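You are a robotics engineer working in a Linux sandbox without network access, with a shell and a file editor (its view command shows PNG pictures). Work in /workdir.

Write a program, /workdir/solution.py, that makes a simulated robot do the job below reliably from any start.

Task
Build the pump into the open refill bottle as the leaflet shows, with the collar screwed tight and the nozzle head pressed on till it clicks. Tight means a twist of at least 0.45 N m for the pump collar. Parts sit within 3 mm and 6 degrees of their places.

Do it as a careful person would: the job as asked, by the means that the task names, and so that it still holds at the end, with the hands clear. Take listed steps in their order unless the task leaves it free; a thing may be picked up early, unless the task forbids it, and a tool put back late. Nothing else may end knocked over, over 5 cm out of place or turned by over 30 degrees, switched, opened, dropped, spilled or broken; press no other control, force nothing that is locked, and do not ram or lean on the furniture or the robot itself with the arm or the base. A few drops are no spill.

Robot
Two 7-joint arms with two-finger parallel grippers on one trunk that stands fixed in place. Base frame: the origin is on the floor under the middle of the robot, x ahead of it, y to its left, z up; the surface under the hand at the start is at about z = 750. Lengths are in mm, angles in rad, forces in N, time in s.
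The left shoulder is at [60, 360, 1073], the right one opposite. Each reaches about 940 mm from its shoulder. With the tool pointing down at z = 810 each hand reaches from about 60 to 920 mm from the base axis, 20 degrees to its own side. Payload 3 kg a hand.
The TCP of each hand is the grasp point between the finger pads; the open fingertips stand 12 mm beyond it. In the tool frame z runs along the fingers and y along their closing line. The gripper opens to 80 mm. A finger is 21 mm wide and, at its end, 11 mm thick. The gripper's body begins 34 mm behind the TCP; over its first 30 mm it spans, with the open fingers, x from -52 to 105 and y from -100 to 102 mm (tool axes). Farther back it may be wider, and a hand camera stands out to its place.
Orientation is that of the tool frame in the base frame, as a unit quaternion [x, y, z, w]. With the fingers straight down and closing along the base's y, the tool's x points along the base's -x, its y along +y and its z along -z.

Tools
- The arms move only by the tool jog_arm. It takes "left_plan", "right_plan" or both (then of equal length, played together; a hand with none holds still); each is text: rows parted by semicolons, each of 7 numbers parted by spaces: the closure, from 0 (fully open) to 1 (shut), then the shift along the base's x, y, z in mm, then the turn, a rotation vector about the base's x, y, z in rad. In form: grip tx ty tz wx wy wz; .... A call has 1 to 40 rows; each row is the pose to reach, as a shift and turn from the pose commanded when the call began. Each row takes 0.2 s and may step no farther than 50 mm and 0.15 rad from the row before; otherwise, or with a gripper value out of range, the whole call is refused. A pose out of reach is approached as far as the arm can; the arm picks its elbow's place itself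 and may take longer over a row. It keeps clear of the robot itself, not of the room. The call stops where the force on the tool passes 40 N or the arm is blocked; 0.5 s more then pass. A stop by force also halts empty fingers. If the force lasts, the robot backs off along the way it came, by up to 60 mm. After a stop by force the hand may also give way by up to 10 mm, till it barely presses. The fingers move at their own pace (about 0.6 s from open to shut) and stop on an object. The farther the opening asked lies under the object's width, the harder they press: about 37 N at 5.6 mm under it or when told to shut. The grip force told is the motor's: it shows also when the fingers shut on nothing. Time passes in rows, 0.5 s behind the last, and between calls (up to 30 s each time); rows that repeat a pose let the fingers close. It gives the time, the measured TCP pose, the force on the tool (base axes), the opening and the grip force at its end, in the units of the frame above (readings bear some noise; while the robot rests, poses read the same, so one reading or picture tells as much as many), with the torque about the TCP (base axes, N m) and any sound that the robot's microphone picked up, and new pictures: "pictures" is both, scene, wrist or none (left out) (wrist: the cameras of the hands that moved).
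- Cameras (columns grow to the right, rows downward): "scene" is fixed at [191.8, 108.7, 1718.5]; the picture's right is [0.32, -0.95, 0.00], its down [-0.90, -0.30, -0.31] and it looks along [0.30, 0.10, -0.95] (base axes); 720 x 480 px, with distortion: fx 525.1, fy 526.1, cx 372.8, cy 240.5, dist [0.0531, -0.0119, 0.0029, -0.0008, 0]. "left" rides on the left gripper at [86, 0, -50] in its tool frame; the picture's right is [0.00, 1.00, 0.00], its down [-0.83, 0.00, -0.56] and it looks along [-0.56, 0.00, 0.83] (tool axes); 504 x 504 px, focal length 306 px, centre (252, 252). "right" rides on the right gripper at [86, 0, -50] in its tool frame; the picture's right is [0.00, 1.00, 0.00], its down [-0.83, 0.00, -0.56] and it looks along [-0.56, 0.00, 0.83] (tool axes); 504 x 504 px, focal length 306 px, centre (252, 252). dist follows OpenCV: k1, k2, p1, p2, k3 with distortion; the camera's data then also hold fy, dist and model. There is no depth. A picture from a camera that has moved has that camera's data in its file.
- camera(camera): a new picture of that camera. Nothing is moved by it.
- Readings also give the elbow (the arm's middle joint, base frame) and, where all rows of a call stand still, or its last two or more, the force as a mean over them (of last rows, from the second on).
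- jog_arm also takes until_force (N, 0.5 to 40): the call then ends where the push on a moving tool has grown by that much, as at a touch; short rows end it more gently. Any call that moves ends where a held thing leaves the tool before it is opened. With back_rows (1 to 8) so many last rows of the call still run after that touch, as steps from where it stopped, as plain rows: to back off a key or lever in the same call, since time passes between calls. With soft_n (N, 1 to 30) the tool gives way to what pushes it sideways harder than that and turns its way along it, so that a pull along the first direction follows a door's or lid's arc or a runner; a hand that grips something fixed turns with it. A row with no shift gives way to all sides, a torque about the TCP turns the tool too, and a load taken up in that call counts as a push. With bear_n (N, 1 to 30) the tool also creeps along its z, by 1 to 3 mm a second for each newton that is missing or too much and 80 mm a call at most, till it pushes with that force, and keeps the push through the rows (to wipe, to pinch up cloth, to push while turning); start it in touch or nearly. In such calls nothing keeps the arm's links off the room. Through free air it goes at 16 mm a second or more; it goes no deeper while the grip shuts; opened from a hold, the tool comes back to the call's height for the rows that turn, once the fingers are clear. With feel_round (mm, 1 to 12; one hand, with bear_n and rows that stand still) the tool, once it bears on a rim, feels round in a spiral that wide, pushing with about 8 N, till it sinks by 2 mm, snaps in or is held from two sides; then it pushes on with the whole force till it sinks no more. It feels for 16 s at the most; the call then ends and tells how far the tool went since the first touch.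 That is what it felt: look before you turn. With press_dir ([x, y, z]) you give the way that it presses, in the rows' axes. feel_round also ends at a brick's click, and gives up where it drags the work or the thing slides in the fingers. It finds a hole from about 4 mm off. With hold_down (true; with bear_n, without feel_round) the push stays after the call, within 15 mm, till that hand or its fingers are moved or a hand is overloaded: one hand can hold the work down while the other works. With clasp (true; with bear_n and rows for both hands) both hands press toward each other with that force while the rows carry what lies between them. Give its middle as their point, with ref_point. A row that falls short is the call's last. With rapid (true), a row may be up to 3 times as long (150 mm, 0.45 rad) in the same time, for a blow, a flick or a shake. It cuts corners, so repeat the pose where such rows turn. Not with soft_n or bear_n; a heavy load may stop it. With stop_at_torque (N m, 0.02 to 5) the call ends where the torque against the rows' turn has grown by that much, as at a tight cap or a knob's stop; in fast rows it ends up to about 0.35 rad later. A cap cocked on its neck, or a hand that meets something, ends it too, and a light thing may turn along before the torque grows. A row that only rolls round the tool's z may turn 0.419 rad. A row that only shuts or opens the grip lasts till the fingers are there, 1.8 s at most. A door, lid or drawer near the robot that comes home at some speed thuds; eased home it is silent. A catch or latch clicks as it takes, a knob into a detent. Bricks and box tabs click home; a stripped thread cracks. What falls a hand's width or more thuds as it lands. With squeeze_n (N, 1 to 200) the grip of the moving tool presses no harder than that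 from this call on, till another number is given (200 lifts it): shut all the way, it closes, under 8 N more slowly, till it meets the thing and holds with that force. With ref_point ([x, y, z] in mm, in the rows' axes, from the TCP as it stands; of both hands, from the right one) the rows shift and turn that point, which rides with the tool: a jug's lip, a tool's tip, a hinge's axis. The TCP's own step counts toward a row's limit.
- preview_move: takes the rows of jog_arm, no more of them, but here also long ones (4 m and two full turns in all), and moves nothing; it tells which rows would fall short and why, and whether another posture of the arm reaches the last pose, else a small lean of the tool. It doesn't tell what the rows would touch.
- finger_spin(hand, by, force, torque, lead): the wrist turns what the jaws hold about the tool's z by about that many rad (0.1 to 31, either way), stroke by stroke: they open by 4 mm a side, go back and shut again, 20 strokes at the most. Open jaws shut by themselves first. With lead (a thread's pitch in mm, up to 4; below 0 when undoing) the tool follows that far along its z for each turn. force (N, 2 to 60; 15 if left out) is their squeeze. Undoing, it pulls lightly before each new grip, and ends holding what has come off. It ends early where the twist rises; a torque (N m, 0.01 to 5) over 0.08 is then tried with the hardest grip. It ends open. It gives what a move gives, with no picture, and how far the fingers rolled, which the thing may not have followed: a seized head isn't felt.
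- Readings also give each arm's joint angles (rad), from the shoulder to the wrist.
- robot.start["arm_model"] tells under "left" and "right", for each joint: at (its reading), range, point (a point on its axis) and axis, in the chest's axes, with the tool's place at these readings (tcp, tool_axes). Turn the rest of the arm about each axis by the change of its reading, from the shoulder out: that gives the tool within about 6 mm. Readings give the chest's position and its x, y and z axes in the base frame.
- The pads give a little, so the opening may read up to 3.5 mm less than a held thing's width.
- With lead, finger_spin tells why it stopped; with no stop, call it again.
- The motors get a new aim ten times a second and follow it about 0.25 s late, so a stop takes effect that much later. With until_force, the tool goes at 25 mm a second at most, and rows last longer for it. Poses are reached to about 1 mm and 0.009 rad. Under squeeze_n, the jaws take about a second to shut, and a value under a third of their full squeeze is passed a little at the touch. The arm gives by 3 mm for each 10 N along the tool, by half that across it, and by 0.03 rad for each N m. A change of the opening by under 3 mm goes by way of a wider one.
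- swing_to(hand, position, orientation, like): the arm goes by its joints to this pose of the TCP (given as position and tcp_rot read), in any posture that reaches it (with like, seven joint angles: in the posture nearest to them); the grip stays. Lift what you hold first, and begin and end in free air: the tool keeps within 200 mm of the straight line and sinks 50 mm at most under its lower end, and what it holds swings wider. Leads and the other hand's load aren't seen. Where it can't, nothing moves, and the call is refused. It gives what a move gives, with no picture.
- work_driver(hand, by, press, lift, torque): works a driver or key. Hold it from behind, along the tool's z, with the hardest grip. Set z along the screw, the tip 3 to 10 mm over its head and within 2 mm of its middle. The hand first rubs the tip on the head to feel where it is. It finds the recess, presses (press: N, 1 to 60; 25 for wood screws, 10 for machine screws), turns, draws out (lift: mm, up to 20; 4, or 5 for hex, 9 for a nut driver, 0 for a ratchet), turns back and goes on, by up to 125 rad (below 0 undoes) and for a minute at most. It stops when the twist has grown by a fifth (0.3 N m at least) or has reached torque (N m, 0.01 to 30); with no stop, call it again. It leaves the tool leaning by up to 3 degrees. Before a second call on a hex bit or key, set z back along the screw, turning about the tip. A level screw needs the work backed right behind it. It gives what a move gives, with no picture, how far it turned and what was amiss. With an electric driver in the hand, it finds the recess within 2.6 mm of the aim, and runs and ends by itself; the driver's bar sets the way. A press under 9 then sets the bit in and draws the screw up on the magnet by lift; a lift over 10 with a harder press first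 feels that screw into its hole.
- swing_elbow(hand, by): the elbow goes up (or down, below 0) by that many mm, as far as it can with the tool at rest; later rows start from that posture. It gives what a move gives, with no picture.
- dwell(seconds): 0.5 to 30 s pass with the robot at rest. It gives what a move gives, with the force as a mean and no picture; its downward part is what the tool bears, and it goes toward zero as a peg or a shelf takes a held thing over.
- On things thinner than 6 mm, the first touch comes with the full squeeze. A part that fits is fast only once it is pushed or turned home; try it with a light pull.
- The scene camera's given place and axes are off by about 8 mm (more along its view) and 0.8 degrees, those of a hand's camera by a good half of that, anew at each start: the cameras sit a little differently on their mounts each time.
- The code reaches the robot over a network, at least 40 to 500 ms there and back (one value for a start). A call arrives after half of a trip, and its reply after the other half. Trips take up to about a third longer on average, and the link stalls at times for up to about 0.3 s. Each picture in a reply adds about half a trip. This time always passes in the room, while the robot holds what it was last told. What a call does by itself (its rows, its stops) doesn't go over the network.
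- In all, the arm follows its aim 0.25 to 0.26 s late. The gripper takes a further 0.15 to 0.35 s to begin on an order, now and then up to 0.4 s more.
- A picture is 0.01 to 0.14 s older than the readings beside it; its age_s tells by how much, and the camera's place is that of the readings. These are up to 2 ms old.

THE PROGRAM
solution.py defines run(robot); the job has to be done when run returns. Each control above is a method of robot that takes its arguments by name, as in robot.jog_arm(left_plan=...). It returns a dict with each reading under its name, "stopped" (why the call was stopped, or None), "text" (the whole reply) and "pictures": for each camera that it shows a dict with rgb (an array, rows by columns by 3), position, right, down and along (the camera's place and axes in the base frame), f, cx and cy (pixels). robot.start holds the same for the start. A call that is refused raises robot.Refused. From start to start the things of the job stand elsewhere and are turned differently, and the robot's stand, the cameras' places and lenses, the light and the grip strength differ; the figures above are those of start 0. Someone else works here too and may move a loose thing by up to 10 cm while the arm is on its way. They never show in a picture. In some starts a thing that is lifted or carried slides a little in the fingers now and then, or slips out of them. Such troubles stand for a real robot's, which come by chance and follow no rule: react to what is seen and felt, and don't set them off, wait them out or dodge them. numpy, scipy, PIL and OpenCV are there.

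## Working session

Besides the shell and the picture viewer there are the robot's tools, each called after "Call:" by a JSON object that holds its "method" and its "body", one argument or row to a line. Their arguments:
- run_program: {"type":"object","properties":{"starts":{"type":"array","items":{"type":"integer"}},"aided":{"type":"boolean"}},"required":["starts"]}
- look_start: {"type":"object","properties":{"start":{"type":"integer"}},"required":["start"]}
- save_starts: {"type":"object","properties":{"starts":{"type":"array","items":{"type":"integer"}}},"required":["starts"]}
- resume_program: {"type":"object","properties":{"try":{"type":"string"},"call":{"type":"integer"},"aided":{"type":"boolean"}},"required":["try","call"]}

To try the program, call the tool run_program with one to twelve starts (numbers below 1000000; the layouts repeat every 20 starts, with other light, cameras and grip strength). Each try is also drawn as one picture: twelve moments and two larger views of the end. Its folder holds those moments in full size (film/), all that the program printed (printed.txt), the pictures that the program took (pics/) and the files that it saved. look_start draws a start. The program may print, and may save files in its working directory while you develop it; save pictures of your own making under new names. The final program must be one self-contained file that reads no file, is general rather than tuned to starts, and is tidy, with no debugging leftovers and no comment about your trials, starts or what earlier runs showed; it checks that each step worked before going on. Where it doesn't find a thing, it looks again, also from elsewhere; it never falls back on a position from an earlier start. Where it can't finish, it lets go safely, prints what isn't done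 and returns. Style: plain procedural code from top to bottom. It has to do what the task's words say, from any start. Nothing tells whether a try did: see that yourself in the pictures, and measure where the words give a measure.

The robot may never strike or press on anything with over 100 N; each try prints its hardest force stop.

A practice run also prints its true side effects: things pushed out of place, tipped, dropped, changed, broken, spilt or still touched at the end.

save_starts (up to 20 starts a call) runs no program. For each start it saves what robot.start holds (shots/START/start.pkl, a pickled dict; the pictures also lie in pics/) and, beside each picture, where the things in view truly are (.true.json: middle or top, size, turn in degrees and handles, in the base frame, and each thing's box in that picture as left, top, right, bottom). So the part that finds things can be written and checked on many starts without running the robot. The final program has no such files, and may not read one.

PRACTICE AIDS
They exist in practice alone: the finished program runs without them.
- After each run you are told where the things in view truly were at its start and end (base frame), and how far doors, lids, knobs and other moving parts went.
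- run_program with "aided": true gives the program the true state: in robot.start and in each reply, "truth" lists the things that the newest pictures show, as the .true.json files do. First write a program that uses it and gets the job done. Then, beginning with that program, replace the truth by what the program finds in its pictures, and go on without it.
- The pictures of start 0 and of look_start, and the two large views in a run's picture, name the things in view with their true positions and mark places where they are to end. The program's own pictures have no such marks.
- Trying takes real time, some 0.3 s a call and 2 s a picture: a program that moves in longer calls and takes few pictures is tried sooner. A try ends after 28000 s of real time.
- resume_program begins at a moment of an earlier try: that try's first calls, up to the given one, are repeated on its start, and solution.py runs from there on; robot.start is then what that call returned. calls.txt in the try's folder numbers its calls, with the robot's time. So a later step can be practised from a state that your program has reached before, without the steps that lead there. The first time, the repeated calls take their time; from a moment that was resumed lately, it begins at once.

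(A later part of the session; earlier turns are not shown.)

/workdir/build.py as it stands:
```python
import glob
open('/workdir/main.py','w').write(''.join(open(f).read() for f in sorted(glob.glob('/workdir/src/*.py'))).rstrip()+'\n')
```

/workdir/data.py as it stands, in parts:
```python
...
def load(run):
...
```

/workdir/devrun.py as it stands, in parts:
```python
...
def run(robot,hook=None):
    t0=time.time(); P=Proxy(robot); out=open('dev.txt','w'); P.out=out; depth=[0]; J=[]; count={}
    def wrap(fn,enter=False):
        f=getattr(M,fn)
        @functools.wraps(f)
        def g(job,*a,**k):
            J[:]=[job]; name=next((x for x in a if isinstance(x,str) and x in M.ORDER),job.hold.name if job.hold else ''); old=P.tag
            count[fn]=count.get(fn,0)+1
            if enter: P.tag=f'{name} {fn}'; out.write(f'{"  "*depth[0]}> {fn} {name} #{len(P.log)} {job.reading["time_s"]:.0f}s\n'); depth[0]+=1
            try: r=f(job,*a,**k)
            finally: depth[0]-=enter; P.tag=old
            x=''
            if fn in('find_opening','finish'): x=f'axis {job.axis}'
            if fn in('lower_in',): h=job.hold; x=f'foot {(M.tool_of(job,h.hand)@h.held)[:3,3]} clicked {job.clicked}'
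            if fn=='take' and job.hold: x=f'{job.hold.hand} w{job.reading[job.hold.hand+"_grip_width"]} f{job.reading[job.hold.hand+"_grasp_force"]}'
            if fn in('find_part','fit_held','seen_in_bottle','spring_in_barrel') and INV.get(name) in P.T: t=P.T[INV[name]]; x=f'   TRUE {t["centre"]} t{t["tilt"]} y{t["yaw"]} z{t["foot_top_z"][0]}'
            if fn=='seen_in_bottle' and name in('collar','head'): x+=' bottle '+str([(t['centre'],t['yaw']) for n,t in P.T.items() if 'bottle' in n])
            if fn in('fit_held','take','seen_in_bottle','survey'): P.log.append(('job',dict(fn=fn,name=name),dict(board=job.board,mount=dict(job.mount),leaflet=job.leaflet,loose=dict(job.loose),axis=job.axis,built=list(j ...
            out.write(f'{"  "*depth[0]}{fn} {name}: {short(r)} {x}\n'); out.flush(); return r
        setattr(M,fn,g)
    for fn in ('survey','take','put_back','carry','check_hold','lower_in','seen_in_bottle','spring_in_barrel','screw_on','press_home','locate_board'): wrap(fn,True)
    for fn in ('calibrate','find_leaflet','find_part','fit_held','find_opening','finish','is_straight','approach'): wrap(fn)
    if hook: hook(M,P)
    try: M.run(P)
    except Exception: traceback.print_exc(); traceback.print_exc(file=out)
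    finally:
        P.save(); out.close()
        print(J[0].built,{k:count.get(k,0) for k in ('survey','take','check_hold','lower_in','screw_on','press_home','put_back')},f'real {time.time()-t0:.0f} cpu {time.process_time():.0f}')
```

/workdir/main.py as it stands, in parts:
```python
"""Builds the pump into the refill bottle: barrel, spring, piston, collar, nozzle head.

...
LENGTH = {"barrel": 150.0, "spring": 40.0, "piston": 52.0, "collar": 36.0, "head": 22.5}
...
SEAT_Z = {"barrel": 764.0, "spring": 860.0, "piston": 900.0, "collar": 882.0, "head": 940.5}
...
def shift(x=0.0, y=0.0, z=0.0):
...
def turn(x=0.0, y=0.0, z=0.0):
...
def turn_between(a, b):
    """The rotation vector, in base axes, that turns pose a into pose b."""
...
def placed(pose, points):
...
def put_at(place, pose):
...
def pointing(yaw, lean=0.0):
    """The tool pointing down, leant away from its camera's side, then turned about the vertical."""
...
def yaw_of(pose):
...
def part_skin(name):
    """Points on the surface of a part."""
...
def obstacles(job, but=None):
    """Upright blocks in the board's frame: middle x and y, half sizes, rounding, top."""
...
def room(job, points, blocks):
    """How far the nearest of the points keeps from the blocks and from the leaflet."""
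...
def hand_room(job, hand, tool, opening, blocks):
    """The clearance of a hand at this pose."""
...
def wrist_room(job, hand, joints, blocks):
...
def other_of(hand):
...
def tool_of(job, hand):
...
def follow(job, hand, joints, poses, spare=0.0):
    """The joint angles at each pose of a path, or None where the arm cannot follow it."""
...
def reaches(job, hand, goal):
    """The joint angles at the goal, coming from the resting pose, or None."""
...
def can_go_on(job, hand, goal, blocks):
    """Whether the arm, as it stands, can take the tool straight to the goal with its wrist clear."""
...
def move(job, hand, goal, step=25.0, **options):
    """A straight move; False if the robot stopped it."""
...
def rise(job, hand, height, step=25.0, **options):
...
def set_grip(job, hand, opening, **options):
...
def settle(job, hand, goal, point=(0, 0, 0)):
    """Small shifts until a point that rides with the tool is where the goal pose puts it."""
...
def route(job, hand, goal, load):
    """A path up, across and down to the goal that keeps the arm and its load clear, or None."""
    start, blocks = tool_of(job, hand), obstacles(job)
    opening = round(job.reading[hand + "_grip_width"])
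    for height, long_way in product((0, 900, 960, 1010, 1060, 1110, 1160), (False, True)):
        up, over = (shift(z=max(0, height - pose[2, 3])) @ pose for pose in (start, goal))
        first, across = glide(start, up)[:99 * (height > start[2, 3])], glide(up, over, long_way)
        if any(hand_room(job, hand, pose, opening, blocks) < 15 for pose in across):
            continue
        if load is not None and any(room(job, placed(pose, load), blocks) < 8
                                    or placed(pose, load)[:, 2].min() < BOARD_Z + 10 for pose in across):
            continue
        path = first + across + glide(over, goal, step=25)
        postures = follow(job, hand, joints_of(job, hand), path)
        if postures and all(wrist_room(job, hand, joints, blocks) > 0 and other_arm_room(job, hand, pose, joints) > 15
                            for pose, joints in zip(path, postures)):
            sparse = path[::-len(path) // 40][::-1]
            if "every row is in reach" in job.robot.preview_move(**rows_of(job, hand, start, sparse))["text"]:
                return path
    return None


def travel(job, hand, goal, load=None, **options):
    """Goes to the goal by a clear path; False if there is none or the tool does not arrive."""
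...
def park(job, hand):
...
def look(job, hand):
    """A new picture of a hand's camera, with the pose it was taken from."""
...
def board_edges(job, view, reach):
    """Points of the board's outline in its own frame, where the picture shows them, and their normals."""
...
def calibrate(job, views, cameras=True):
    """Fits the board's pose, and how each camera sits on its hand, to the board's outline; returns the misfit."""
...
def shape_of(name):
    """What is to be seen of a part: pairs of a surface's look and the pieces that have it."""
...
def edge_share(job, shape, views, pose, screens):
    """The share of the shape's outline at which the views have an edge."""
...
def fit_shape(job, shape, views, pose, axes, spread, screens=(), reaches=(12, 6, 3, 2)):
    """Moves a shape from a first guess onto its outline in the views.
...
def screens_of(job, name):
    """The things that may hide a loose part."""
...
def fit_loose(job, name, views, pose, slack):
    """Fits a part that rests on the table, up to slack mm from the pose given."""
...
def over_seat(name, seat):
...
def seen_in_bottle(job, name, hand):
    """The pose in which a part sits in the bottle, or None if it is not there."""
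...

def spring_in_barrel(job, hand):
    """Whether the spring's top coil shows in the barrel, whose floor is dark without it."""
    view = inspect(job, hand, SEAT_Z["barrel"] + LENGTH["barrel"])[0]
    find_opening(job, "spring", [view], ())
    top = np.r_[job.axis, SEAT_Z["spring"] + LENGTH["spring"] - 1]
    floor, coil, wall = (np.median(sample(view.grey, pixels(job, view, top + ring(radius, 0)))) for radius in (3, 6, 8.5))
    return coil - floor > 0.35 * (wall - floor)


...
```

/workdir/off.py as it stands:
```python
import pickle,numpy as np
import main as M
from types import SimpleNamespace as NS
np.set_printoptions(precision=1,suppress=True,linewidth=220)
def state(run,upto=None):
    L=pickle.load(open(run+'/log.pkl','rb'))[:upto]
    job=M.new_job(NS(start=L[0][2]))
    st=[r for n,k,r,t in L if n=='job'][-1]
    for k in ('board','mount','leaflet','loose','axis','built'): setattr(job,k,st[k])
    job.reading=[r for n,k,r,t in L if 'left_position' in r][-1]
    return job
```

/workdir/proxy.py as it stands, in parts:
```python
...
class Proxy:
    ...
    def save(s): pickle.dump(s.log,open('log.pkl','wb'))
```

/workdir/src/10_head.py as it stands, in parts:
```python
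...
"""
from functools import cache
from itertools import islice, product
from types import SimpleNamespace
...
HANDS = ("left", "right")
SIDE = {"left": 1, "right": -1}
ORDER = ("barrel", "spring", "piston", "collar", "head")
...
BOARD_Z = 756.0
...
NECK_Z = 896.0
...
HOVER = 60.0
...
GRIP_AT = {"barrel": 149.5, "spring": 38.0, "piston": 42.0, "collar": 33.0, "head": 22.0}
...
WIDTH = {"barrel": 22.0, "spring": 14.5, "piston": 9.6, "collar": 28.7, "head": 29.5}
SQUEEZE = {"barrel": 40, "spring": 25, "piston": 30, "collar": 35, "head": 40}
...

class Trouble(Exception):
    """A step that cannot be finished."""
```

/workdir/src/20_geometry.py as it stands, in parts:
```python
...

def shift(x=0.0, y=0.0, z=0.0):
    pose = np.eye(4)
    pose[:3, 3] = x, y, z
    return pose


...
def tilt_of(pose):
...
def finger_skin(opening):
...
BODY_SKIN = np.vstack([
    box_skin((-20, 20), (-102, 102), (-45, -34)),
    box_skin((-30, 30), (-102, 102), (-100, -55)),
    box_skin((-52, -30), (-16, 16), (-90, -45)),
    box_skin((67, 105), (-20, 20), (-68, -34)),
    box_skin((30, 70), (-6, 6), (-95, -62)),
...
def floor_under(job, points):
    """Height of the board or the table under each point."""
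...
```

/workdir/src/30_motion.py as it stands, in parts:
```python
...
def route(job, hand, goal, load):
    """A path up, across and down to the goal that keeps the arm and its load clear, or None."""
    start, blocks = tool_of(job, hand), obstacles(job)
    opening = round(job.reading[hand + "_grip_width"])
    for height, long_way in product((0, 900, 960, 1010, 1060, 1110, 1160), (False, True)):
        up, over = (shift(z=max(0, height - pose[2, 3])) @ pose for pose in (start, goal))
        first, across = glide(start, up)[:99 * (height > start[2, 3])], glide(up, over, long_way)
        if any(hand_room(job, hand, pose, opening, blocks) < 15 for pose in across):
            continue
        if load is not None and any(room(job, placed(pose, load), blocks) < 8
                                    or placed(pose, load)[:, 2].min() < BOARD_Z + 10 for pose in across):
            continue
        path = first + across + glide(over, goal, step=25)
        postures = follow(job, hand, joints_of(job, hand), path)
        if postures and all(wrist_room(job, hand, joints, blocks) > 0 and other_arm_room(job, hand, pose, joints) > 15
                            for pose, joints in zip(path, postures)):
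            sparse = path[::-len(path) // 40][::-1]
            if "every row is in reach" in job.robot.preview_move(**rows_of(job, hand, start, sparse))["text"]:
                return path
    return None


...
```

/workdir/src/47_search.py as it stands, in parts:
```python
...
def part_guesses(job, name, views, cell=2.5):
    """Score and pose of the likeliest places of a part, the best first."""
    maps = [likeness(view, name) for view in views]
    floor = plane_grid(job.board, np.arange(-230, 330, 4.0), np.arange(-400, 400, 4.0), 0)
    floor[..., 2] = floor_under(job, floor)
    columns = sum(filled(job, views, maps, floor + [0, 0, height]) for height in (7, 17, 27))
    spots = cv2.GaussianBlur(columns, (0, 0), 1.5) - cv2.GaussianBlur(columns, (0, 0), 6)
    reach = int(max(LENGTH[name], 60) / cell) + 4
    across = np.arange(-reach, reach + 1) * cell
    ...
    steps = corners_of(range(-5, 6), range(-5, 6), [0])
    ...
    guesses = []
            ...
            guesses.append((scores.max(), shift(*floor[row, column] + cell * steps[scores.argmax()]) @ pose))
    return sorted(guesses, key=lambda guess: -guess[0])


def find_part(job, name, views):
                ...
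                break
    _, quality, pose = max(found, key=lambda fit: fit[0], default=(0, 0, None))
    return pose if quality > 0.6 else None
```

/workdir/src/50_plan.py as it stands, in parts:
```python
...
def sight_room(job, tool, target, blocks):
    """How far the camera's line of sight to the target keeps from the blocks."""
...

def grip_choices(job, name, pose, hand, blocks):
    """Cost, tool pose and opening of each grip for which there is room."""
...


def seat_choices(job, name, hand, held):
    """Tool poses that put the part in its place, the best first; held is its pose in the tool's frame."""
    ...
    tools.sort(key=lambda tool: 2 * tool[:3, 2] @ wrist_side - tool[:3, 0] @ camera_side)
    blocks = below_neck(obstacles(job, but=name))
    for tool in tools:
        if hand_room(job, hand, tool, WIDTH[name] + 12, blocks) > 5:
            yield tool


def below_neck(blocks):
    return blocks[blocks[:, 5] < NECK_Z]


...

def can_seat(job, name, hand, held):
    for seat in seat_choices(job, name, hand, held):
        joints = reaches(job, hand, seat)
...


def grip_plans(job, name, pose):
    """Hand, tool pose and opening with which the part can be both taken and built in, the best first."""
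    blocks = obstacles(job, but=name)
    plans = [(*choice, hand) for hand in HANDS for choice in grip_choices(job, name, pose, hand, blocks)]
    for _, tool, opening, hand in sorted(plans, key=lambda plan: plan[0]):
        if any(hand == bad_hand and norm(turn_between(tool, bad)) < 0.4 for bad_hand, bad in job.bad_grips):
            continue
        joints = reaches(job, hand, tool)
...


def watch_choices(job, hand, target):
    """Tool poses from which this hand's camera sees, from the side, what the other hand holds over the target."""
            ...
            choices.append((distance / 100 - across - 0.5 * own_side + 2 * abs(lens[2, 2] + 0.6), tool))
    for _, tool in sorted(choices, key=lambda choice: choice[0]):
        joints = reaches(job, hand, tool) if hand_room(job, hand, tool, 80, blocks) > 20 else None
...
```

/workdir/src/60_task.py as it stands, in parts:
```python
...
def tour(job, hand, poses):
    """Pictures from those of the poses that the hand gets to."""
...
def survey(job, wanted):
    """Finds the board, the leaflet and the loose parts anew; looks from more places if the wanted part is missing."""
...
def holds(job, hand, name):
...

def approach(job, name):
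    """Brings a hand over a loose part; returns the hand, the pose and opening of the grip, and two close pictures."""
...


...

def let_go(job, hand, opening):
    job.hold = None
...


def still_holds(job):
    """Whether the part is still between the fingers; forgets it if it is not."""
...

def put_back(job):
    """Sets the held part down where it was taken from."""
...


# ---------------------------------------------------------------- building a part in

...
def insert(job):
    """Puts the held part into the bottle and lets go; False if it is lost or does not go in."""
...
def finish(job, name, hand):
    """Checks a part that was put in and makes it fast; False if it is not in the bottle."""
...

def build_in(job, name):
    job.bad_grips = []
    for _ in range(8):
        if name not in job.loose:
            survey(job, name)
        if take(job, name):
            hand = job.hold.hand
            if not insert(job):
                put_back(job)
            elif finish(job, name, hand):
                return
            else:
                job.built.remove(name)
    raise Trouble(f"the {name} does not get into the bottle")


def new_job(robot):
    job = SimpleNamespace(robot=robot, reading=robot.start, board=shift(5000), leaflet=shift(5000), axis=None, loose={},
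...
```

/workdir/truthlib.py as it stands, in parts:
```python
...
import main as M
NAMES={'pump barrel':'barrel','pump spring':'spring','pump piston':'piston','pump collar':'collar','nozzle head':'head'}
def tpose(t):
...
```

```bash
cd /workdir; python - <<'E'
s=open('src/50_plan.py').read()
old=s[s.index('def grip_plans'):s.index('def watch_choices')]
new='''def grip_plans(job, name, pose, serves):
    """Hand, tool pose and opening with which the part can be taken so that the grip serves its end, the best first."""
    blocks = obstacles(job, but=name)
    plans = [(*choice, hand) for hand in HANDS for choice in grip_choices(job, name, pose, hand, blocks)]
    for _, tool, opening, hand in sorted(plans, key=lambda plan: plan[0]):
        if any(hand == bad_hand and norm(turn_between(tool, bad)) < 0.4 and norm((tool - bad)[:3, 3]) < 20
               for bad_hand, bad in job.bad_grips):
            continue
        joints = reaches(job, hand, tool)
        if joints is not None and wrist_room(job, hand, joints, blocks) > 8 and serves(job, name, hand, tool, pose):
            yield hand, tool, opening


def at_turn_of(job, name):
    """The job as it will stand when the parts before this one are built in."""
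    before = ORDER[:ORDER.index(name)]
    loose = {other: pose for other, pose in job.loose.items() if other not in before}
    return SimpleNamespace(**{**vars(job), "built": before, "loose": loose})


def has_room(job, name, pose):
    """Whether a part that lies so can be taken and built in when its turn comes."""
    return any(grip_plans(at_turn_of(job, name), name, pose, can_seat))


def spare_choices(job, name, hand, tool, pose):
    """Tool poses that set a part, gripped so, down on the board where it has room."""
    skin, blocks = placed(pose, part_skin(name)), obstacles(job, but=name)
    to_origin = shift(*-skin.mean(axis=0)[:2], -skin[:, 2].min())
    for (x, y), yaw in product(SPARE_SPOTS, radians([0, 45, -45, 90, -90, 135, -135, 180])):
        step = job.board @ shift(x, y, BOARD_Z) @ turn(z=yaw) @ to_origin
        if room(job, placed(step, skin), blocks) > 15 and hand_room(job, hand, step @ tool, WIDTH[name] + 12, blocks) > 12:
            joints = reaches(job, hand, step @ tool)
            if joints is not None and wrist_room(job, hand, joints, blocks) > 15 and has_room(job, name, step @ pose):
                yield step @ tool


def can_shift(job, name, hand, tool, pose):
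    return next(spare_choices(job, name, hand, tool, pose), None) is not None


'''
s=s.replace(old,new)
s=s.replace('''def can_seat(job, name, hand, held):
    for seat in seat_choices(job, name, hand, held):''','''def can_seat(job, name, hand, tool, pose):
    for seat in seat_choices(job, name, hand, inv(tool) @ pose):''')
s=s.replace('''    blocks = below_neck(obstacles(job, but=name))
    for tool in tools:
        if hand_room(job, hand, tool, WIDTH[name] + 12, blocks) > 5:
            yield tool


def below_neck(blocks):
    return blocks[blocks[:, 5] < NECK_Z]
''','''    blocks = obstacles(job, but=name)
    for tool in tools:
        if hand_room(job, hand, tool, WIDTH[name] + 12, blocks[blocks[:, 5] < NECK_Z]) > 5:
            yield tool
''')
open('src/50_plan.py','w').write(s)

s=open('src/10_head.py').read()
s=s.replace('''

class Trouble''','''# places on the board to which a cramped part may be moved
SPARE_SPOTS = [(10, -150), (-30, -150), (60, -150), (-85, 0), (-85, -40), (-85, 50), (0, 170), (-80, 165), (70, 170)]


class Trouble''')
open('src/10_head.py','w').write(s)

s=open('src/60_task.py').read()
old=s[s.index('def approach'):s.index('def let_go')]
new='''def approach(job, name, serves):
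    """Brings a hand over a loose part; returns the hand, the pose and opening of the grip, and close pictures."""
    for hand, tool, opening in islice(grip_plans(job, name, job.loose[name], serves), 10):
        park(job, other_of(hand))
        job.opening[hand] = 80
        views = tour(job, hand, [shift(z=2 * HOVER) @ tool @ shift(y=50 * SIDE[hand])])
        if travel(job, hand, shift(z=HOVER) @ tool) and can_go_on(job, hand, tool, obstacles(job, but=name)):
            return hand, tool, opening, views + [look(job, hand)]
        job.bad_grips.append((hand, tool))
    raise Trouble(f"there is no room to grip the {name}")


def take(job, name, serves):
    """Lifts a loose part and notes it in job.hold; False if it is no longer there or does not come along."""
    hand, tool, opening, views = approach(job, name, serves)
    before = job.loose.pop(name)
    pose, _ = fit_loose(job, name, views, before, 5)
    tool = pose @ inv(before) @ tool
    if (edge_share(job, shape_of(name), views[-1:], pose, screens_of(job, name)) < 0.5
            or norm((pose - before)[:3, 3]) > 5 or hand_room(job, hand, tool, opening, obstacles(job)) < 1):
        return False
    job.opening[hand] = opening
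    move(job, hand, shift(z=HOVER - 10) @ tool)
    if move(job, hand, tool, 10, until_force=6):
        settle(job, hand, tool)
        set_grip(job, hand, 0, squeeze_n=SQUEEZE[name])
        held = inv(tool_of(job, hand)) @ pose
        if holds(job, hand, name) and rise(job, hand, HOVER, 15) and holds(job, hand, name):
            job.hold = SimpleNamespace(name=name, hand=hand, held=held, taken_at=pose @ inv(held))
            return True
    else:
        job.bad_grips.append((hand, tool))
    let_go(job, hand, opening)
    return False


'''
s=s.replace(old,new)
old=s[s.index('def put_back'):s.index('# ---------------------------------------------------------------- building a part in')]
new='''def set_down(job, tools):
    """Sets the held part down at the first of these tool poses that can be got to; False if it is lost or none can."""
    hold = job.hold
    park(job, other_of(hold.hand))
    for tool in tools:
        arrived = travel(job, hold.hand, shift(z=30) @ tool, placed(hold.held, part_skin(hold.name)))
        if not still_holds(job):
            return False
        if arrived and can_go_on(job, hold.hand, tool, obstacles(job)):
            move(job, hold.hand, shift(z=-0.5) @ tool, 3, until_force=4)
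            let_go(job, hold.hand, WIDTH[hold.name] + 12)
            job.loose[hold.name] = tool @ hold.held
            return True
    return False


def spare_places(job):
    hold = job.hold
    return spare_choices(job, hold.name, hold.hand, hold.taken_at, hold.taken_at @ hold.held)


def put_back(job):
    """Frees the hand, if it still holds a part: that goes back to where it was, or else to a spare place."""
    if still_holds(job):
        job.bad_grips.append((job.hold.hand, job.hold.taken_at))
        if not set_down(job, chain([job.hold.taken_at], spare_places(job))) and job.hold:
            raise Trouble(f"the {job.hold.name} cannot be set down")


def make_room(job):
    """Moves the parts that will be too cramped at their turn to better places; False if that goes wrong."""
    for name in ORDER:
        pose = job.loose.get(name)
        if pose is not None and not has_room(job, name, pose) and any(grip_plans(job, name, pose, can_shift)):
            if not (take(job, name, can_shift) and set_down(job, spare_places(job))):
                return False
    return True


'''
s=s.replace(old,new)
old=s[s.index('def build_in'):s.index('def new_job')]
new='''def build_in(job, name):
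    for attempt in range(8):
        if attempt or name not in job.loose:
            survey(job, name)
        if make_room(job) and take(job, name, can_seat):
            hand = job.hold.hand
            if insert(job):
                if finish(job, name, hand):
                    return
                job.built.remove(name)
        put_back(job)
    raise Trouble(f"the {name} does not get into the bottle")


'''
s=s.replace(old,new)
open('src/60_task.py','w').write(s)
s=open('src/10_head.py').read()
s=s.replace("from itertools import islice, product","from itertools import chain, islice, product")
open('src/10_head.py','w').write(s)
d=open('devrun.py').read()
d=d.replace("'put_back','carry'","'set_down','carry'").replace("'press_home','put_back')","'press_home','set_down')")
open('devrun.py','w').write(d)
E
python build.py; cat > g2.py <<'E'
from off import *
import time
for run in ('runs/016_start64','runs/016_start66','runs/016_start62','runs/016_start75'):
    L=pickle.load(open(run+'/log.pkl','rb')); i=[i for i,e in enumerate(L) if e[0]=='job'][0]
    job=state(run,i+1)
    for name,pose in job.loose.items():
        t=time.time(); ok=M.has_room(job,name,pose); print(run[-2:],name,ok,f'{time.time()-t:.1f}s')
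        if not ok:
            for h,tool,op in M.islice(M.grip_plans(job,name,pose,M.can_shift),2):
                sp=next(M.spare_choices(job,name,h,tool,pose)); p=sp@M.inv(tool)@pose
                print('   ',h,tool[:3,3],tool[:3,2],'->',sp[:3,3],p[:3,2],f'{time.time()-t:.1f}s')
E
OMP_NUM_THREADS=1 python g2.py
```

```text
64 collar False 4.6s
    left [740.8  66.5 788.8] [ 0.1 -0.1 -1. ] -> [642.4 -71.4 789. ] [ 0. -0.  1.] 19.8s
    left [740.8  66.5 788.8] [ 0.2 -0.1 -1. ] -> [642.4 -71.4 789. ] [-0.  0.  1.] 30.2s
64 head True 0.9s
64 piston True 4.4s
64 barrel True 0.9s
64 spring True 7.1s
66 collar True 4.0s
66 head True 1.4s
66 piston False 1.6s
66 barrel True 0.9s
66 spring True 7.7s
62 collar True 4.3s
62 head True 0.9s
62 piston True 0.4s
62 barrel True 0.9s
62 spring True 6.2s
75 collar True 4.7s
75 head True 1.1s
75 piston True 5.1s
75 barrel True 0.6s
75 spring True 5.8s
```

```bash
cd /workdir; cat > g3.py <<'E'
from off import *
run='runs/016_start66'; name='piston'
L=pickle.load(open(run+'/log.pkl','rb')); i=[i for i,e in enumerate(L) if e[0]=='job'][0]
job=state(run,i+1); pose=job.loose[name]; blocks=M.obstacles(job,but=name)
plans=[(*c,h) for h in M.HANDS for c in M.grip_choices(job,name,pose,h,blocks)]
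for c,tool,op,h in sorted(plans,key=lambda p:p[0])[:14]:
    j=M.reaches(job,h,tool)
    print(f'{c:.1f}',h,tool[:3,3],tool[:3,2],f'{np.degrees(M.yaw_of(tool)):.0f}',op,f'room {M.hand_room(job,h,tool,op,blocks):.1f}', None if j is None else (round(M.wrist_room(job,h,j,blocks))))
c,tool,op,h=sorted(plans,key=lambda p:p[0])[4]
skin=M.placed(pose,M.part_skin(name)); to=M.shift(*-skin.mean(axis=0)[:2],-skin[:,2].min())
for x,y in M.SPARE_SPOTS[:4]:
  for yaw in (0,45,-45,90,-90,180):
    step=job.board@M.shift(x,y,756)@M.turn(z=np.radians(yaw))@to
    j=M.reaches(job,h,step@tool)
    print(x,y,yaw,round(M.room(job,M.placed(step,skin),blocks)),round(M.hand_room(job,h,step@tool,22,blocks)),None if j is None else round(M.wrist_room(job,h,j,blocks)),M.has_room(job,name,step@pose))
E
OMP_NUM_THREADS=1 python g3.py
```

```text
13.0 right [661.1 -35.  765.4] [ 0.2 -0.  -1. ] 180 33.6 room 19.4 -8
13.9 left [661.1 -35.  765.4] [ 0.2 -0.  -1. ] 180 33.6 room 19.4 -8
15.0 right [661.1 -35.  765.4] [ 0.2 -0.  -1. ] 180 21.6 room 19.4 -8
15.9 left [661.1 -35.  765.4] [ 0.2 -0.  -1. ] 180 21.6 room 19.4 -8
30.3 right [661.1 -35.  765.1] [-0.1  0.  -1. ] 180 33.6 room 3.6 29
31.2 left [661.1 -35.  765.1] [-0.1  0.  -1. ] 180 33.6 room 3.6 30
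32.3 right [661.1 -35.  765.1] [-0.1  0.  -1. ] 180 21.6 room 3.6 29
33.2 left [661.1 -35.  765.1] [-0.1  0.  -1. ] 180 21.6 room 3.6 30
10 -150 0 -15 0 82 False
10 -150 45 -9 -5 64 False
10 -150 -45 -14 5 94 False
10 -150 90 -5 -15 52 False
10 -150 -90 -7 -6 91 False
10 -150 180 -15 -13 81 False
-30 -150 0 -15 -14 86 False
-30 -150 45 -13 -16 62 False
-30 -150 -45 -5 -15 93 False
-30 -150 90 -4 -15 58 False
-30 -150 -90 -5 -6 90 False
-30 -150 180 -15 1 81 False
60 -150 0 25 21 65 False
60 -150 45 30 -6 54 False
60 -150 -45 27 23 78 False
60 -150 90 42 13 59 False
60 -150 -90 40 14 86 False
60 -150 180 18 0 82 False
-85 0 0 29 -11 20 False
-85 0 45 35 -23 29 False
-85 0 -45 35 -23 29 False
-85 0 90 51 -19 50 False
-85 0 -90 51 -19 None False
-85 0 180 36 -12 76 False
```

```bash
cd /workdir; cat > g4.py <<'E'
from off import *
for run in ('runs/016_start66','runs/016_start62','runs/016_start64'):
  name='piston'
  L=pickle.load(open(run+'/log.pkl','rb')); i=[i for i,e in enumerate(L) if e[0]=='job'][0]
  job=M.at_turn_of(state(run,i+1),name); blocks=M.obstacles(job,but=name)
  for lean in (-60,-75,-90,-105,90):
    held=M.inv(M.shift(z=42)@M.pointing(0,np.radians(lean)))
    for h in M.HANDS:
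        out=[]
        for yaw in range(0,360,15):
            tool=M.shift(*job.axis,900)@M.turn(z=np.radians(yaw))@M.inv(held)
            r=M.hand_room(job,h,tool,22,blocks[blocks[:,5]<896])
            if r<=5: out.append('h'); continue
            j=M.reaches(job,h,tool)
            if j is None: out.append('-'); continue
            if M.wrist_room(job,h,j,blocks)<=10: out.append('w'); continue
            out.append('O' if M.follow(job,h,j,[M.over_seat(name,tool)],0.08) else 'f')
        print(run[-2:],lean,h.ljust(5),''.join(out), 'z at yaw0',(M.inv(held))[:3,2],'x',(M.inv(held))[:3,0])
E
OMP_NUM_THREADS=1 python g4.py
```

```text
66 -60 left  OOOOOOOOO-OOOOOOOOOOOOOO z at yaw0 [-0.9  0.  -0.5] x [-0.5  0.   0.9]
66 -60 right OOOOOOOOOOOOOO--OOOOOOOO z at yaw0 [-0.9  0.  -0.5] x [-0.5  0.   0.9]
66 -75 left  wOOOOOOOO--OOOOOOOOO---- z at yaw0 [-1.   0.  -0.3] x [-0.3  0.   1. ]
66 -75 right wO--OOOOOOOOOO--OOOOOOOw z at yaw0 [-1.   0.  -0.3] x [-0.3  0.   1. ]
66 -90 left  -wOOOOOOO--OOOOOOOO----- z at yaw0 [-1.  0. -0.] x [-0.  0.  1.]
66 -90 right w----OOOOOOOOO--OOOOOOww z at yaw0 [-1.  0. -0.] x [-0.  0.  1.]
66 -105 left  -wwhhhhhhh-wwwwhhhhhhh-- z at yaw0 [-1.   0.   0.3] x [0.3 0.  1. ]
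66 -105 right w--hhhhhhhwwww-hhhhhhhww z at yaw0 [-1.   0.   0.3] x [0.3 0.  1. ]
66 90 left  -hhhhhhhhhhh-hhhhhhhhhhh z at yaw0 [1. 0. 0.] x [ 0.  0. -1.]
66 90 right -hhhhhhhhhhhwhhhhhhhhhhh z at yaw0 [1. 0. 0.] x [ 0.  0. -1.]
62 -60 left  OOOOOOOOO-OOOOOOOOOOOOOO z at yaw0 [-0.9  0.  -0.5] x [-0.5  0.   0.9]
62 -60 right OOOOOOOOOOOOOO--OOOOOOOO z at yaw0 [-0.9  0.  -0.5] x [-0.5  0.   0.9]
62 -75 left  OOOOOOOOO--OOOOOOOOO---- z at yaw0 [-1.   0.  -0.3] x [-0.3  0.   1. ]
62 -75 right OO--OOOOOOOOOO--OOOOOOOO z at yaw0 [-1.   0.  -0.3] x [-0.3  0.   1. ]
62 -90 left  -OOOOOOOO--OOOOOOOO----- z at yaw0 [-1.  0. -0.] x [-0.  0.  1.]
62 -90 right w----OOOOOOOOO--OOOOOOOw z at yaw0 [-1.  0. -0.] x [-0.  0.  1.]
62 -105 left  -wwhhhhhhh-wwwwhhhhhhh-- z at yaw0 [-1.   0.   0.3] x [0.3 0.  1. ]
62 -105 right w--hhhhhhhwwww-hhhhhhhww z at yaw0 [-1.   0.   0.3] x [0.3 0.  1. ]
62 90 left  -hhhhhhhhhhh-hhhhhhhhhhh z at yaw0 [1. 0. 0.] x [ 0.  0. -1.]
62 90 right -hhhhhhhhhhhwhhhhhhhhhhh z at yaw0 [1. 0. 0.] x [ 0.  0. -1.]
64 -60 left  --OOOOOOOO-OOOOOOOOO---- z at yaw0 [-0.9  0.  -0.5] x [-0.5  0.   0.9]
64 -60 right --------OOOOOOOOOOOOOO-- z at yaw0 [-0.9  0.  -0.5] x [-0.5  0.   0.9]
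64 -75 left  ---OOOOOOO--OOOOOOO----- z at yaw0 [-1.   0.  -0.3] x [-0.3  0.   1. ]
64 -75 right --------OOOOOO--OOOOOO-- z at yaw0 [-1.   0.  -0.3] x [-0.3  0.   1. ]
64 -90 left  ---wOOOOOO--OOOOOOO----- z at yaw0 [-1.  0. -0.] x [-0.  0.  1.]
64 -90 right --------OOOOOO--OOOOO--- z at yaw0 [-1.  0. -0.] x [-0.  0.  1.]
64 -105 left  ---hhhhhhh--wwwhhhhhhh-- z at yaw0 [-1.   0.   0.3] x [0.3 0.  1. ]
64 -105 right ---hhhhhhhwwww-hhhhhhh-- z at yaw0 [-1.   0.   0.3] x [0.3 0.  1. ]
64 90 left  -hhhhhhhhhhh-hhhhhhhhhhh z at yaw0 [1. 0. 0.] x [ 0.  0. -1.]
64 90 right -hhhhhhhhhhh-hhhhhhhhhhh z at yaw0 [1. 0. 0.] x [ 0.  0. -1.]
```

```bash
cd /workdir; cat >> g3.py <<'E'
print()
later=M.at_turn_of(job,name); blocks=M.obstacles(later,but=name)
for x,y,yaw in ((60,-150,-90),(0,170,90)):
  step=job.board@M.shift(x,y,756)@M.turn(z=np.radians(yaw))@to; p=step@pose; print(p[:3,3],p[:3,2])
  plans=[(*c,h) for h in M.HANDS for c in M.grip_choices(later,name,p,h,blocks)]
  for c,tool,op,h in sorted(plans,key=lambda p:p[0])[:10]:
    j=M.reaches(job,h,tool)
    print(f'{c:.1f}',h,tool[:3,3],tool[:3,2],tool[:3,0],op,f'room {M.hand_room(job,h,tool,op,blocks):.1f}', None if j is None else (round(M.wrist_room(job,h,j,blocks))),M.can_seat(later,name,h,tool,p))
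E
sed -i 's/^for x,y in M.SPARE_SPOTS\[:4\]/for x,y in []/' g3.py; OMP_NUM_THREADS=1 python g3.py | tail -n +9
```

```text
[ 542.8 -148.8  765.7] [-0.  -1.  -0.1]
[482.5 127.  765.7] [ 0.   1.  -0.1]
```

```bash
cd /workdir; python - <<'E'
s=open('src/50_plan.py').read()
old=s[s.index('def grip_choices'):s.index('def seat_choices')]
new='''def grip_choices(job, name, pose):
    """Cost, hand, tool pose and opening of each grip that suits the part as it lies."""
    lying = tilt_of(pose) > radians(40)
    level = np.arctan2(pose[2, 1], pose[2, 0])
    yaws = level + radians([0, 180, 15, -15, 30, -30] if lying else np.arange(0, 360, 15))
    if name == "head":
        yaws = radians([0, 15, -15, 30, -30, 180, 165, 195, 150, 210])
    leans = radians([-60, -75, -90, -105, 75, 90, 105] if lying else [0, 10, -10, 20, -20, 30, -30, 40, -40])
    skin, body = placed(pose, part_skin(name)), cKDTree(BODY_SKIN)
    for yaw, lean, spare in product(yaws, leans, (24, 12)):
        tool = pose @ shift(z=GRIP_AT[name]) @ pointing(yaw, lean)
        opening = WIDTH[name] + spare
        tips = placed(tool, finger_skin(opening))
        lift = max(0, (floor_under(job, tips) + 2 - tips[:, 2]).max())
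        tool = shift(z=lift) @ tool
        if tool[2, 2] > -0.7 or lift > 12 or body.query(placed(inv(tool), skin))[0].min() < 12:
            continue
        cost = 0.3 * lift + 2 * (spare < 24) + 3 * abs(np.sin(yaw)) * (name == "head")
        cost += 20 * abs(tool[2, 1]) + 2 * abs(abs(lean) - pi / 2) if lying else 6 * abs(lean)
        for hand, side in SIDE.items():
            away = tool[:2, 3] - [60, side * 360]
            easy_yaw = np.arctan2(away[1], away[0]) - side * radians(20) + pi
            stretch = norm(away) / 200 + max(0, norm(away) - 550) / 50
            yield cost + stretch - np.cos(yaw_of(tool) - easy_yaw), hand, tool, opening


def roomy_grips(job, name, pose, blocks):
    """The grips for which there is room, the best first; a narrow gap or a blocked view puts one back."""
    target, waiting = placed(pose, [0, 0, GRIP_AT[name] - 10]), []
    for cost, hand, tool, opening in sorted(grip_choices(job, name, pose), key=first):
        gap = hand_room(job, hand, tool, opening, blocks)
        if gap > 2:
            hidden = sight_room(job, shift(z=HOVER) @ tool, target, blocks) < 8
            insort(waiting, (cost + max(0, 80 / gap - 3.2) + 6 * hidden, hand, tool, opening), key=first)
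        while waiting and waiting[0][0] <= cost:
            yield waiting.pop(0)[1:]
    yield from (grip[1:] for grip in waiting)


'''
s=s.replace(old,new)
s=s.replace('''    plans = [(*choice, hand) for hand in HANDS for choice in grip_choices(job, name, pose, hand, blocks)]
    for _, tool, opening, hand in sorted(plans, key=lambda plan: plan[0]):
''','''    for hand, tool, opening in roomy_grips(job, name, pose, blocks):
''')
s=s.replace("sorted(choices, key=lambda choice: choice[0])","sorted(choices, key=first)")
open('src/50_plan.py','w').write(s)
s=open('src/10_head.py').read()
s=s.replace("from functools","from bisect import insort\nfrom functools")
open('src/10_head.py','w').write(s)
s=open('src/20_geometry.py').read()
s=s.replace("def shift(x=0.0","def first(entry):\n    return entry[0]\n\n\ndef shift(x=0.0")
open('src/20_geometry.py','w').write(s)
s=open('src/30_motion.py').read()
s=s.replace("first, across = glide","climb, across = glide").replace("path = first + across","path = climb + across")
open('src/30_motion.py','w').write(s)
s=open('src/47_search.py').read()
s=s.replace("sorted(guesses, key=lambda guess: -guess[0])","sorted(guesses, key=first, reverse=True)").replace("max(found, key=lambda fit: fit[0], default","max(found, key=first, default")
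open('src/47_search.py','w').write(s)
E
grep -n "first" src/*.py | grep -v '"""' ; python build.py; OMP_NUM_THREADS=1 python g2.py
```

```text
src/10_head.py:4:that goes in first and its z along the part's axis; the nozzle head's x runs along its spout.
src/20_geometry.py:3:def first(entry):
src/47_search.py:69:    return sorted(guesses, key=first, reverse=True)
src/47_search.py:85:    _, quality, pose = max(found, key=first, default=(0, 0, None))
src/50_plan.py:37:    for cost, hand, tool, opening in sorted(grip_choices(job, name, pose), key=first):
src/50_plan.py:41:            insort(waiting, (cost + max(0, 80 / gap - 3.2) + 6 * hidden, hand, tool, opening), key=first)
src/50_plan.py:126:    for _, tool in sorted(choices, key=first):
64 collar False 3.3s
    left [740.8  66.5 788.8] [ 0.1 -0.1 -1. ] -> [642.4 -71.4 789. ] [ 0. -0.  1.] 11.7s
    left [740.8  66.5 788.8] [ 0.2 -0.1 -1. ] -> [642.4 -71.4 789. ] [-0.  0.  1.] 12.3s
64 head True 0.2s
64 piston True 3.6s
64 barrel True 0.3s
64 spring True 0.3s
66 collar True 0.3s
66 head True 0.2s
66 piston False 1.6s
    right [661.1 -35.  765.1] [-0.1  0.  -1. ] -> [ 562.3 -171.   770.3] [ 1.  -0.  -0.1] 3.1s
    left [661.1 -35.  765.1] [-0.1  0.  -1. ] -> [ 562.3 -171.   770.3] [ 1.  -0.  -0.1] 4.2s
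66 barrel True 0.3s
66 spring True 0.2s
62 collar True 2.5s
62 head True 0.1s
62 piston True 0.4s
62 barrel True 0.3s
62 spring True 0.2s
75 collar True 4.6s
75 head True 0.1s
75 piston True 0.3s
75 barrel True 0.2s
75 spring True 0.3s
```

```bash
cd /workdir; tail -3 runs/016_start62/calls.txt | cut -c1-150; cat > exp1.py <<'E'
import main as M, numpy as np, pickle
from proxy import Proxy
from off import state
import sys
def run(robot):
    job=state('/workdir/runs/016_start62'); P=Proxy(robot); P.out=sys.stdout; P.start=job.robot.start; job.robot=P; job.reading=robot.start
    h='right'
    def tr():
        M.look(job,h); print([(n,t['centre'],t['yaw']) for n,t in P.T.items() if n in('nozzle head','pump piston','pump collar','refill bottle')])
    pose=M.seen_in_bottle(job,'head',h); print(pose[:3,3],np.degrees(M.yaw_of(pose)))
    tool=M.put_at(M.placed(pose,[0,0,20]),M.turn(z=M.yaw_of(pose))@M.pointing(np.pi))
    job.opening[h]=46
    print(M.travel(job,h,M.shift(z=40)@tool),M.move(job,h,tool,5,until_force=5))
    M.set_grip(job,h,0,squeeze_n=20); print(job.reading[h+'_grip_width'])
    for a in (0.1,0.2,0.4):
        print(M.move(job,h,M.tool_of(job,h)@M.turn(z=a),stop_at_torque=0.3),job.reading[h+'_moment']); tr()
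    M.let_go(job,h,46)
    pose=M.seen_in_bottle(job,'head',h); print(pose if pose is None else (pose[:3,3],np.degrees(M.yaw_of(pose)))); tr()
    P.save()
E
cat > solution.py <<'E'
import sys; sys.path.insert(0,'/workdir')
import exp1
def run(robot): exp1.run(robot)
E
```

```text
227 483.5 s camera
228 484.4 s preview_move
229 487.3 s jog_arm
```

Call:
{"method": "resume_program", "body": {
  "try": "runs/016_start62",
  "call": 229,
  "aided": true
}}

```text
start 62: the program ran to its end; ended at 526 s after 25 calls; force stops 0; side effects: none; picture: runs/017_start62/film.png
truly, at the start (base frame, mm): pump barrel middle [490.0, 104.0, 782.0], turned -90.0 degrees; pump spring middle [632.0, -88.0, 770.0], turned 125.0 degrees; pump piston middle [321.0, -80.0, 757.0], turned -93.0 degrees; pump collar middle [419.0, -24.0, 774.0], turned 37.0 degrees; nozzle head middle [527.0, -210.0, 767.0], turned -63.0 degrees; long peg middle [593.0, -485.0, 795.0], turned -90.0 degrees; refill bottle middle [493.0, -21.0, 826.0], turned -90.0 degrees; bottle brush middle [478.0, -545.0, 812.0], turned -90.0 degrees; long peg middle [593.0, -545.0, 795.0], turned -90.0 degrees; short peg middle [518.0, -500.0, 780.0], turned -90.0 degrees; long peg middle [593.0, -605.0, 795.0], turned -90.0 degrees; pump board middle [483.0, -21.0, 766.0], turned -90.0 degrees; washed cap middle [411.0, -485.0, 767.0], turned -90.0 degrees; peg board middle [503.0, -545.0, 764.0], turned -90.0 degrees; short peg middle [518.0, -590.0, 780.0], turned -90.0 degrees; pump leaflet middle [836.0, 44.0, 883.0], turned -99.0 degrees
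truly, at the end (base frame, mm): pump barrel middle [493.0, -22.0, 839.0], turned 70.0 degrees; pump spring middle [493.0, -22.0, 880.0], turned 130.0 degrees; pump piston middle [493.0, -22.0, 926.0], turned -105.0 degrees; pump collar middle [493.0, -21.0, 900.0], turned -34.0 degrees; nozzle head middle [484.0, -32.0, 952.0], turned -132.0 degrees; refill bottle middle [493.0, -21.0, 826.0], turned -92.0 degrees; pump board middle [483.0, -21.0, 766.0], turned -90.0 degrees; lens box middle [408.0, 485.0, 759.0], turned -86.0 degrees; wipes box middle [513.0, 480.0, 758.0], turned -95.0 degrees; pump leaflet middle [836.0, 44.0, 883.0], turned -99.0 degrees; brown mailer right inner wall middle [446.0, 604.0, 751.0], turned to -0.0 degrees (shut 90.0, open 0.0); brown mailer right wall top middle [446.0, 635.0, 751.0], turned to -0.0 degrees (shut 90.0, open 0.0)
truly, parts that move: brown mailer right inner wall turns from 90 (shut) to 0 (open) degrees: -0 at the start, -0 to -0 on the way, -0 at the end; brown mailer right wall top turns from 90 (shut) to 0 (open) degrees: -0 at the start, -0 to -0 on the way, -0 at the end
[493.6 -21.  940.1] -92.00929295783723
True True
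28.9
True [0.0, 0.03, 0.02]
[('pump piston', [493.0, -21.0, 926.0], -71.0), ('pump collar', [493.0, -21.0, 900.0], -34.0), ('nozzle head', [491.0, -35.0, 952.0], -98.0), ('refill bottle', [493.0, -21.0, 826.0], -92.0)]
True [0.01, -0.03, 0.0]
[('pump piston', [493.0, -21.0, 926.0], -82.0), ('pump collar', [493.0, -21.0, 900.0], -34.0), ('nozzle head', [489.0, -34.0, 952.0], -109.0), ('refill bottle', [493.0, -21.0, 826.0], -92.0)]
True [-0.01, -0.01, -0.05]
[('pump piston', [493.0, -22.0, 926.0], -106.0), ('pump collar', [493.0, -21.0, 900.0], -34.0), ('nozzle head', [484.0, -32.0, 952.0], -132.0), ('refill bottle', [493.0, -21.0, 826.0], -92.0)]
None
[('pump piston', [493.0, -22.0, 926.0], -105.0), ('pump collar', [493.0, -21.0, 900.0], -34.0), ('nozzle head', [484.0, -32.0, 952.0], -132.0), ('refill bottle', [493.0, -21.0, 826.0], -92.0)]
```

```bash
cd /workdir; cat > h0.py <<'E'
import pickle,glob,numpy as np,cv2,sys
import main as M, data
from off import state
np.set_printoptions(precision=2,suppress=True,linewidth=220)
for run in sorted(glob.glob('runs/016_*')):
    _,V=data.load(run); job=state(run)
    vs=[v for v in V if v.tag=='barrel check_hold']; b=job.board.copy(); out=[]
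    for d in ((0,0),(8,0),(0,8),(30,0),(0,30),(60,60)):
        job.board=b@M.shift(*d); n=sum(len(M.board_edges(job,v,2.5)[0]) for v in vs)
        m=M.calibrate(job,vs,False); out.append(f'{d} n{n} m{m:.2f} {(M.inv(b)@job.board)[:2,3]}')
    job.board=b; print(run[-2:],*out,sep=' | ')
    L=pickle.load(open(run+'/log.pkl','rb'))
    G=[];cur=[]
    for v in V:
        if 'seen_in_bottle' in v.tag or 'spring_in' in v.tag:
            cur.append(v)
            if len(cur)==2: G.append(cur); cur=[]
    for g in G:
        o=[]
        for name in ('barrel','piston','collar','head'):
            top=M.SEAT_Z[name]+M.LENGTH[name]; shape={"barrel": M.BORE, "piston": M.STEM}.get(name, M.shape_of(name)); tilt=0.08*(name in('collar','head'))
            fits=[M.fit_shape(job,shape,g,M.shift(*job.axis,M.SEAT_Z[name]+r)@M.turn(z=M.SPOUT_ON_BOARD),M.shift(*job.axis,top),[2,2,3,tilt,tilt,0.1*(name=='head')]) for r in (0,6,12)]
            p,q=max(fits,key=lambda f:f[1]); o.append(f'{name} {q:.2f} ({M.edge_share(job,shape,g[:1],p,()):.2f} {M.edge_share(job,shape,g[1:],p,()):.2f}) z{p[2,3]:.0f}')
        print('   ',g[0].tag[:8].ljust(8),*o,sep=' | ')
E
OMP_NUM_THREADS=1 python h0.py
```

```text
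62 | (0, 0) n91 m0.08 [-0.24 -0.22] | (8, 0) n33 m0.08 [-0.24 -0.22] | (0, 8) n64 m0.08 [-0.24 -0.22] | (30, 0) n37 minf [23.13 -0.28] | (0, 30) n65 m0.08 [-0.24 -0.22] | (60, 60) n2 minf [61.93 60.89]
    | barrel s | barrel 0.96 (0.93 0.99) z764 | piston 0.10 (0.28 0.02) z912 | collar 0.40 (0.43 0.38) z876 | head 0.21 (0.23 0.18) z943
    |  spring_ | barrel 1.00 (1.00 0.99) z764 | piston 0.13 (0.36 0.02) z912 | collar 0.31 (0.37 0.27) z875 | head 0.16 (0.23 0.05) z942
    | piston s | barrel 0.90 (0.95 0.85) z764 | piston 0.81 (0.69 0.87) z900 | collar 0.39 (0.37 0.41) z879 | head 0.17 (0.30 0.04) z941
    | collar s | barrel 0.25 (0.24 0.27) z775 | piston 0.99 (1.00 0.99) z901 | collar 0.92 (0.92 0.92) z888 | head 0.36 (0.63 0.07) z935
    | collar s | barrel 0.29 (0.26 0.33) z774 | piston 0.95 (1.00 0.92) z900 | collar 0.92 (0.92 0.92) z882 | head 0.36 (0.64 0.07) z931
    | head see | barrel 0.29 (0.06 0.54) z782 | piston 0.29 (0.03 0.42) z897 | collar 0.76 (0.73 0.79) z881 | head 0.87 (0.81 0.95) z940
64 | (0, 0) n69 m0.11 [-0.73  0.25] | (8, 0) n33 m0.11 [-0.73  0.25] | (0, 8) n40 m0.11 [-0.73  0.25] | (30, 0) n52 m0.32 [47.24 -1.02] | (0, 30) n32 minf [-1.19 46.27] | (60, 60) n35 minf [45.53 47.17]
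    | barrel s | barrel 0.98 (0.95 1.00) z765 | piston 0.06 (0.15 0.01) z912 | collar 0.43 (0.51 0.37) z875 | head 0.24 (0.30 0.17) z946
    |  spring_ | barrel 0.99 (0.99 1.00) z764 | piston 0.07 (0.19 0.02) z912 | collar 0.42 (0.45 0.39) z876 | head 0.25 (0.30 0.18) z946
    | piston s | barrel 0.90 (0.99 0.80) z764 | piston 0.80 (0.59 0.90) z899 | collar 0.39 (0.32 0.45) z882 | head 0.19 (0.34 0.04) z949
66 | (0, 0) n102 m0.09 [ 0.04 -0.49] | (8, 0) n32 m0.09 [ 0.04 -0.49] | (0, 8) n79 m0.09 [ 0.04 -0.49] | (30, 0) n32 minf [21.56 -0.63] | (0, 30) n78 m0.09 [ 0.04 -0.49] | (60, 60) n1 minf [44.34 18.3 ]
    | barrel s | barrel 0.99 (0.98 1.00) z765 | piston 0.10 (0.21 0.04) z900 | collar 0.36 (0.45 0.28) z877 | head 0.20 (0.26 0.13) z948
    |  spring_ | barrel 0.99 (0.98 0.99) z764 | piston 0.12 (0.27 0.05) z900 | collar 0.37 (0.48 0.28) z875 | head 0.21 (0.26 0.16) z948
75 | (0, 0) n78 m0.07 [-0.73 -0.34] | (8, 0) n37 m0.07 [-0.73 -0.34] | (0, 8) n44 m0.07 [-0.73 -0.34] | (30, 0) n39 minf [49.05 -0.5 ] | (0, 30) n48 m0.07 [-0.73 -0.34] | (60, 60) n15 minf [61.79 55.  ]
    | barrel s | barrel 0.93 (0.87 1.00) z765 | piston 0.03 (0.06 0.02) z900 | collar 0.34 (0.40 0.28) z879 | head 0.19 (0.23 0.15) z940
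    |  spring_ | barrel 0.98 (0.98 0.98) z764 | piston 0.04 (0.08 0.03) z900 | collar 0.42 (0.43 0.42) z881 | head 0.19 (0.25 0.10) z940
    | piston s | barrel 0.89 (0.97 0.80) z763 | piston 0.81 (0.69 0.88) z900 | collar 0.39 (0.44 0.34) z892 | head 0.25 (0.31 0.18) z941
    | collar s | barrel 0.27 (0.23 0.30) z779 | piston 0.82 (0.94 0.76) z901 | collar 0.92 (0.93 0.91) z894 | head 0.35 (0.63 0.05) z939
    | collar s | barrel 0.23 (0.16 0.30) z764 | piston 0.94 (1.00 0.91) z901 | collar 0.94 (0.93 0.94) z882 | head 0.35 (0.65 0.04) z931
    | head see | barrel 0.27 (0.04 0.54) z783 | piston 0.29 (0.01 0.44) z897 | collar 0.73 (0.69 0.76) z882 | head 0.82 (0.72 0.95) z941
```

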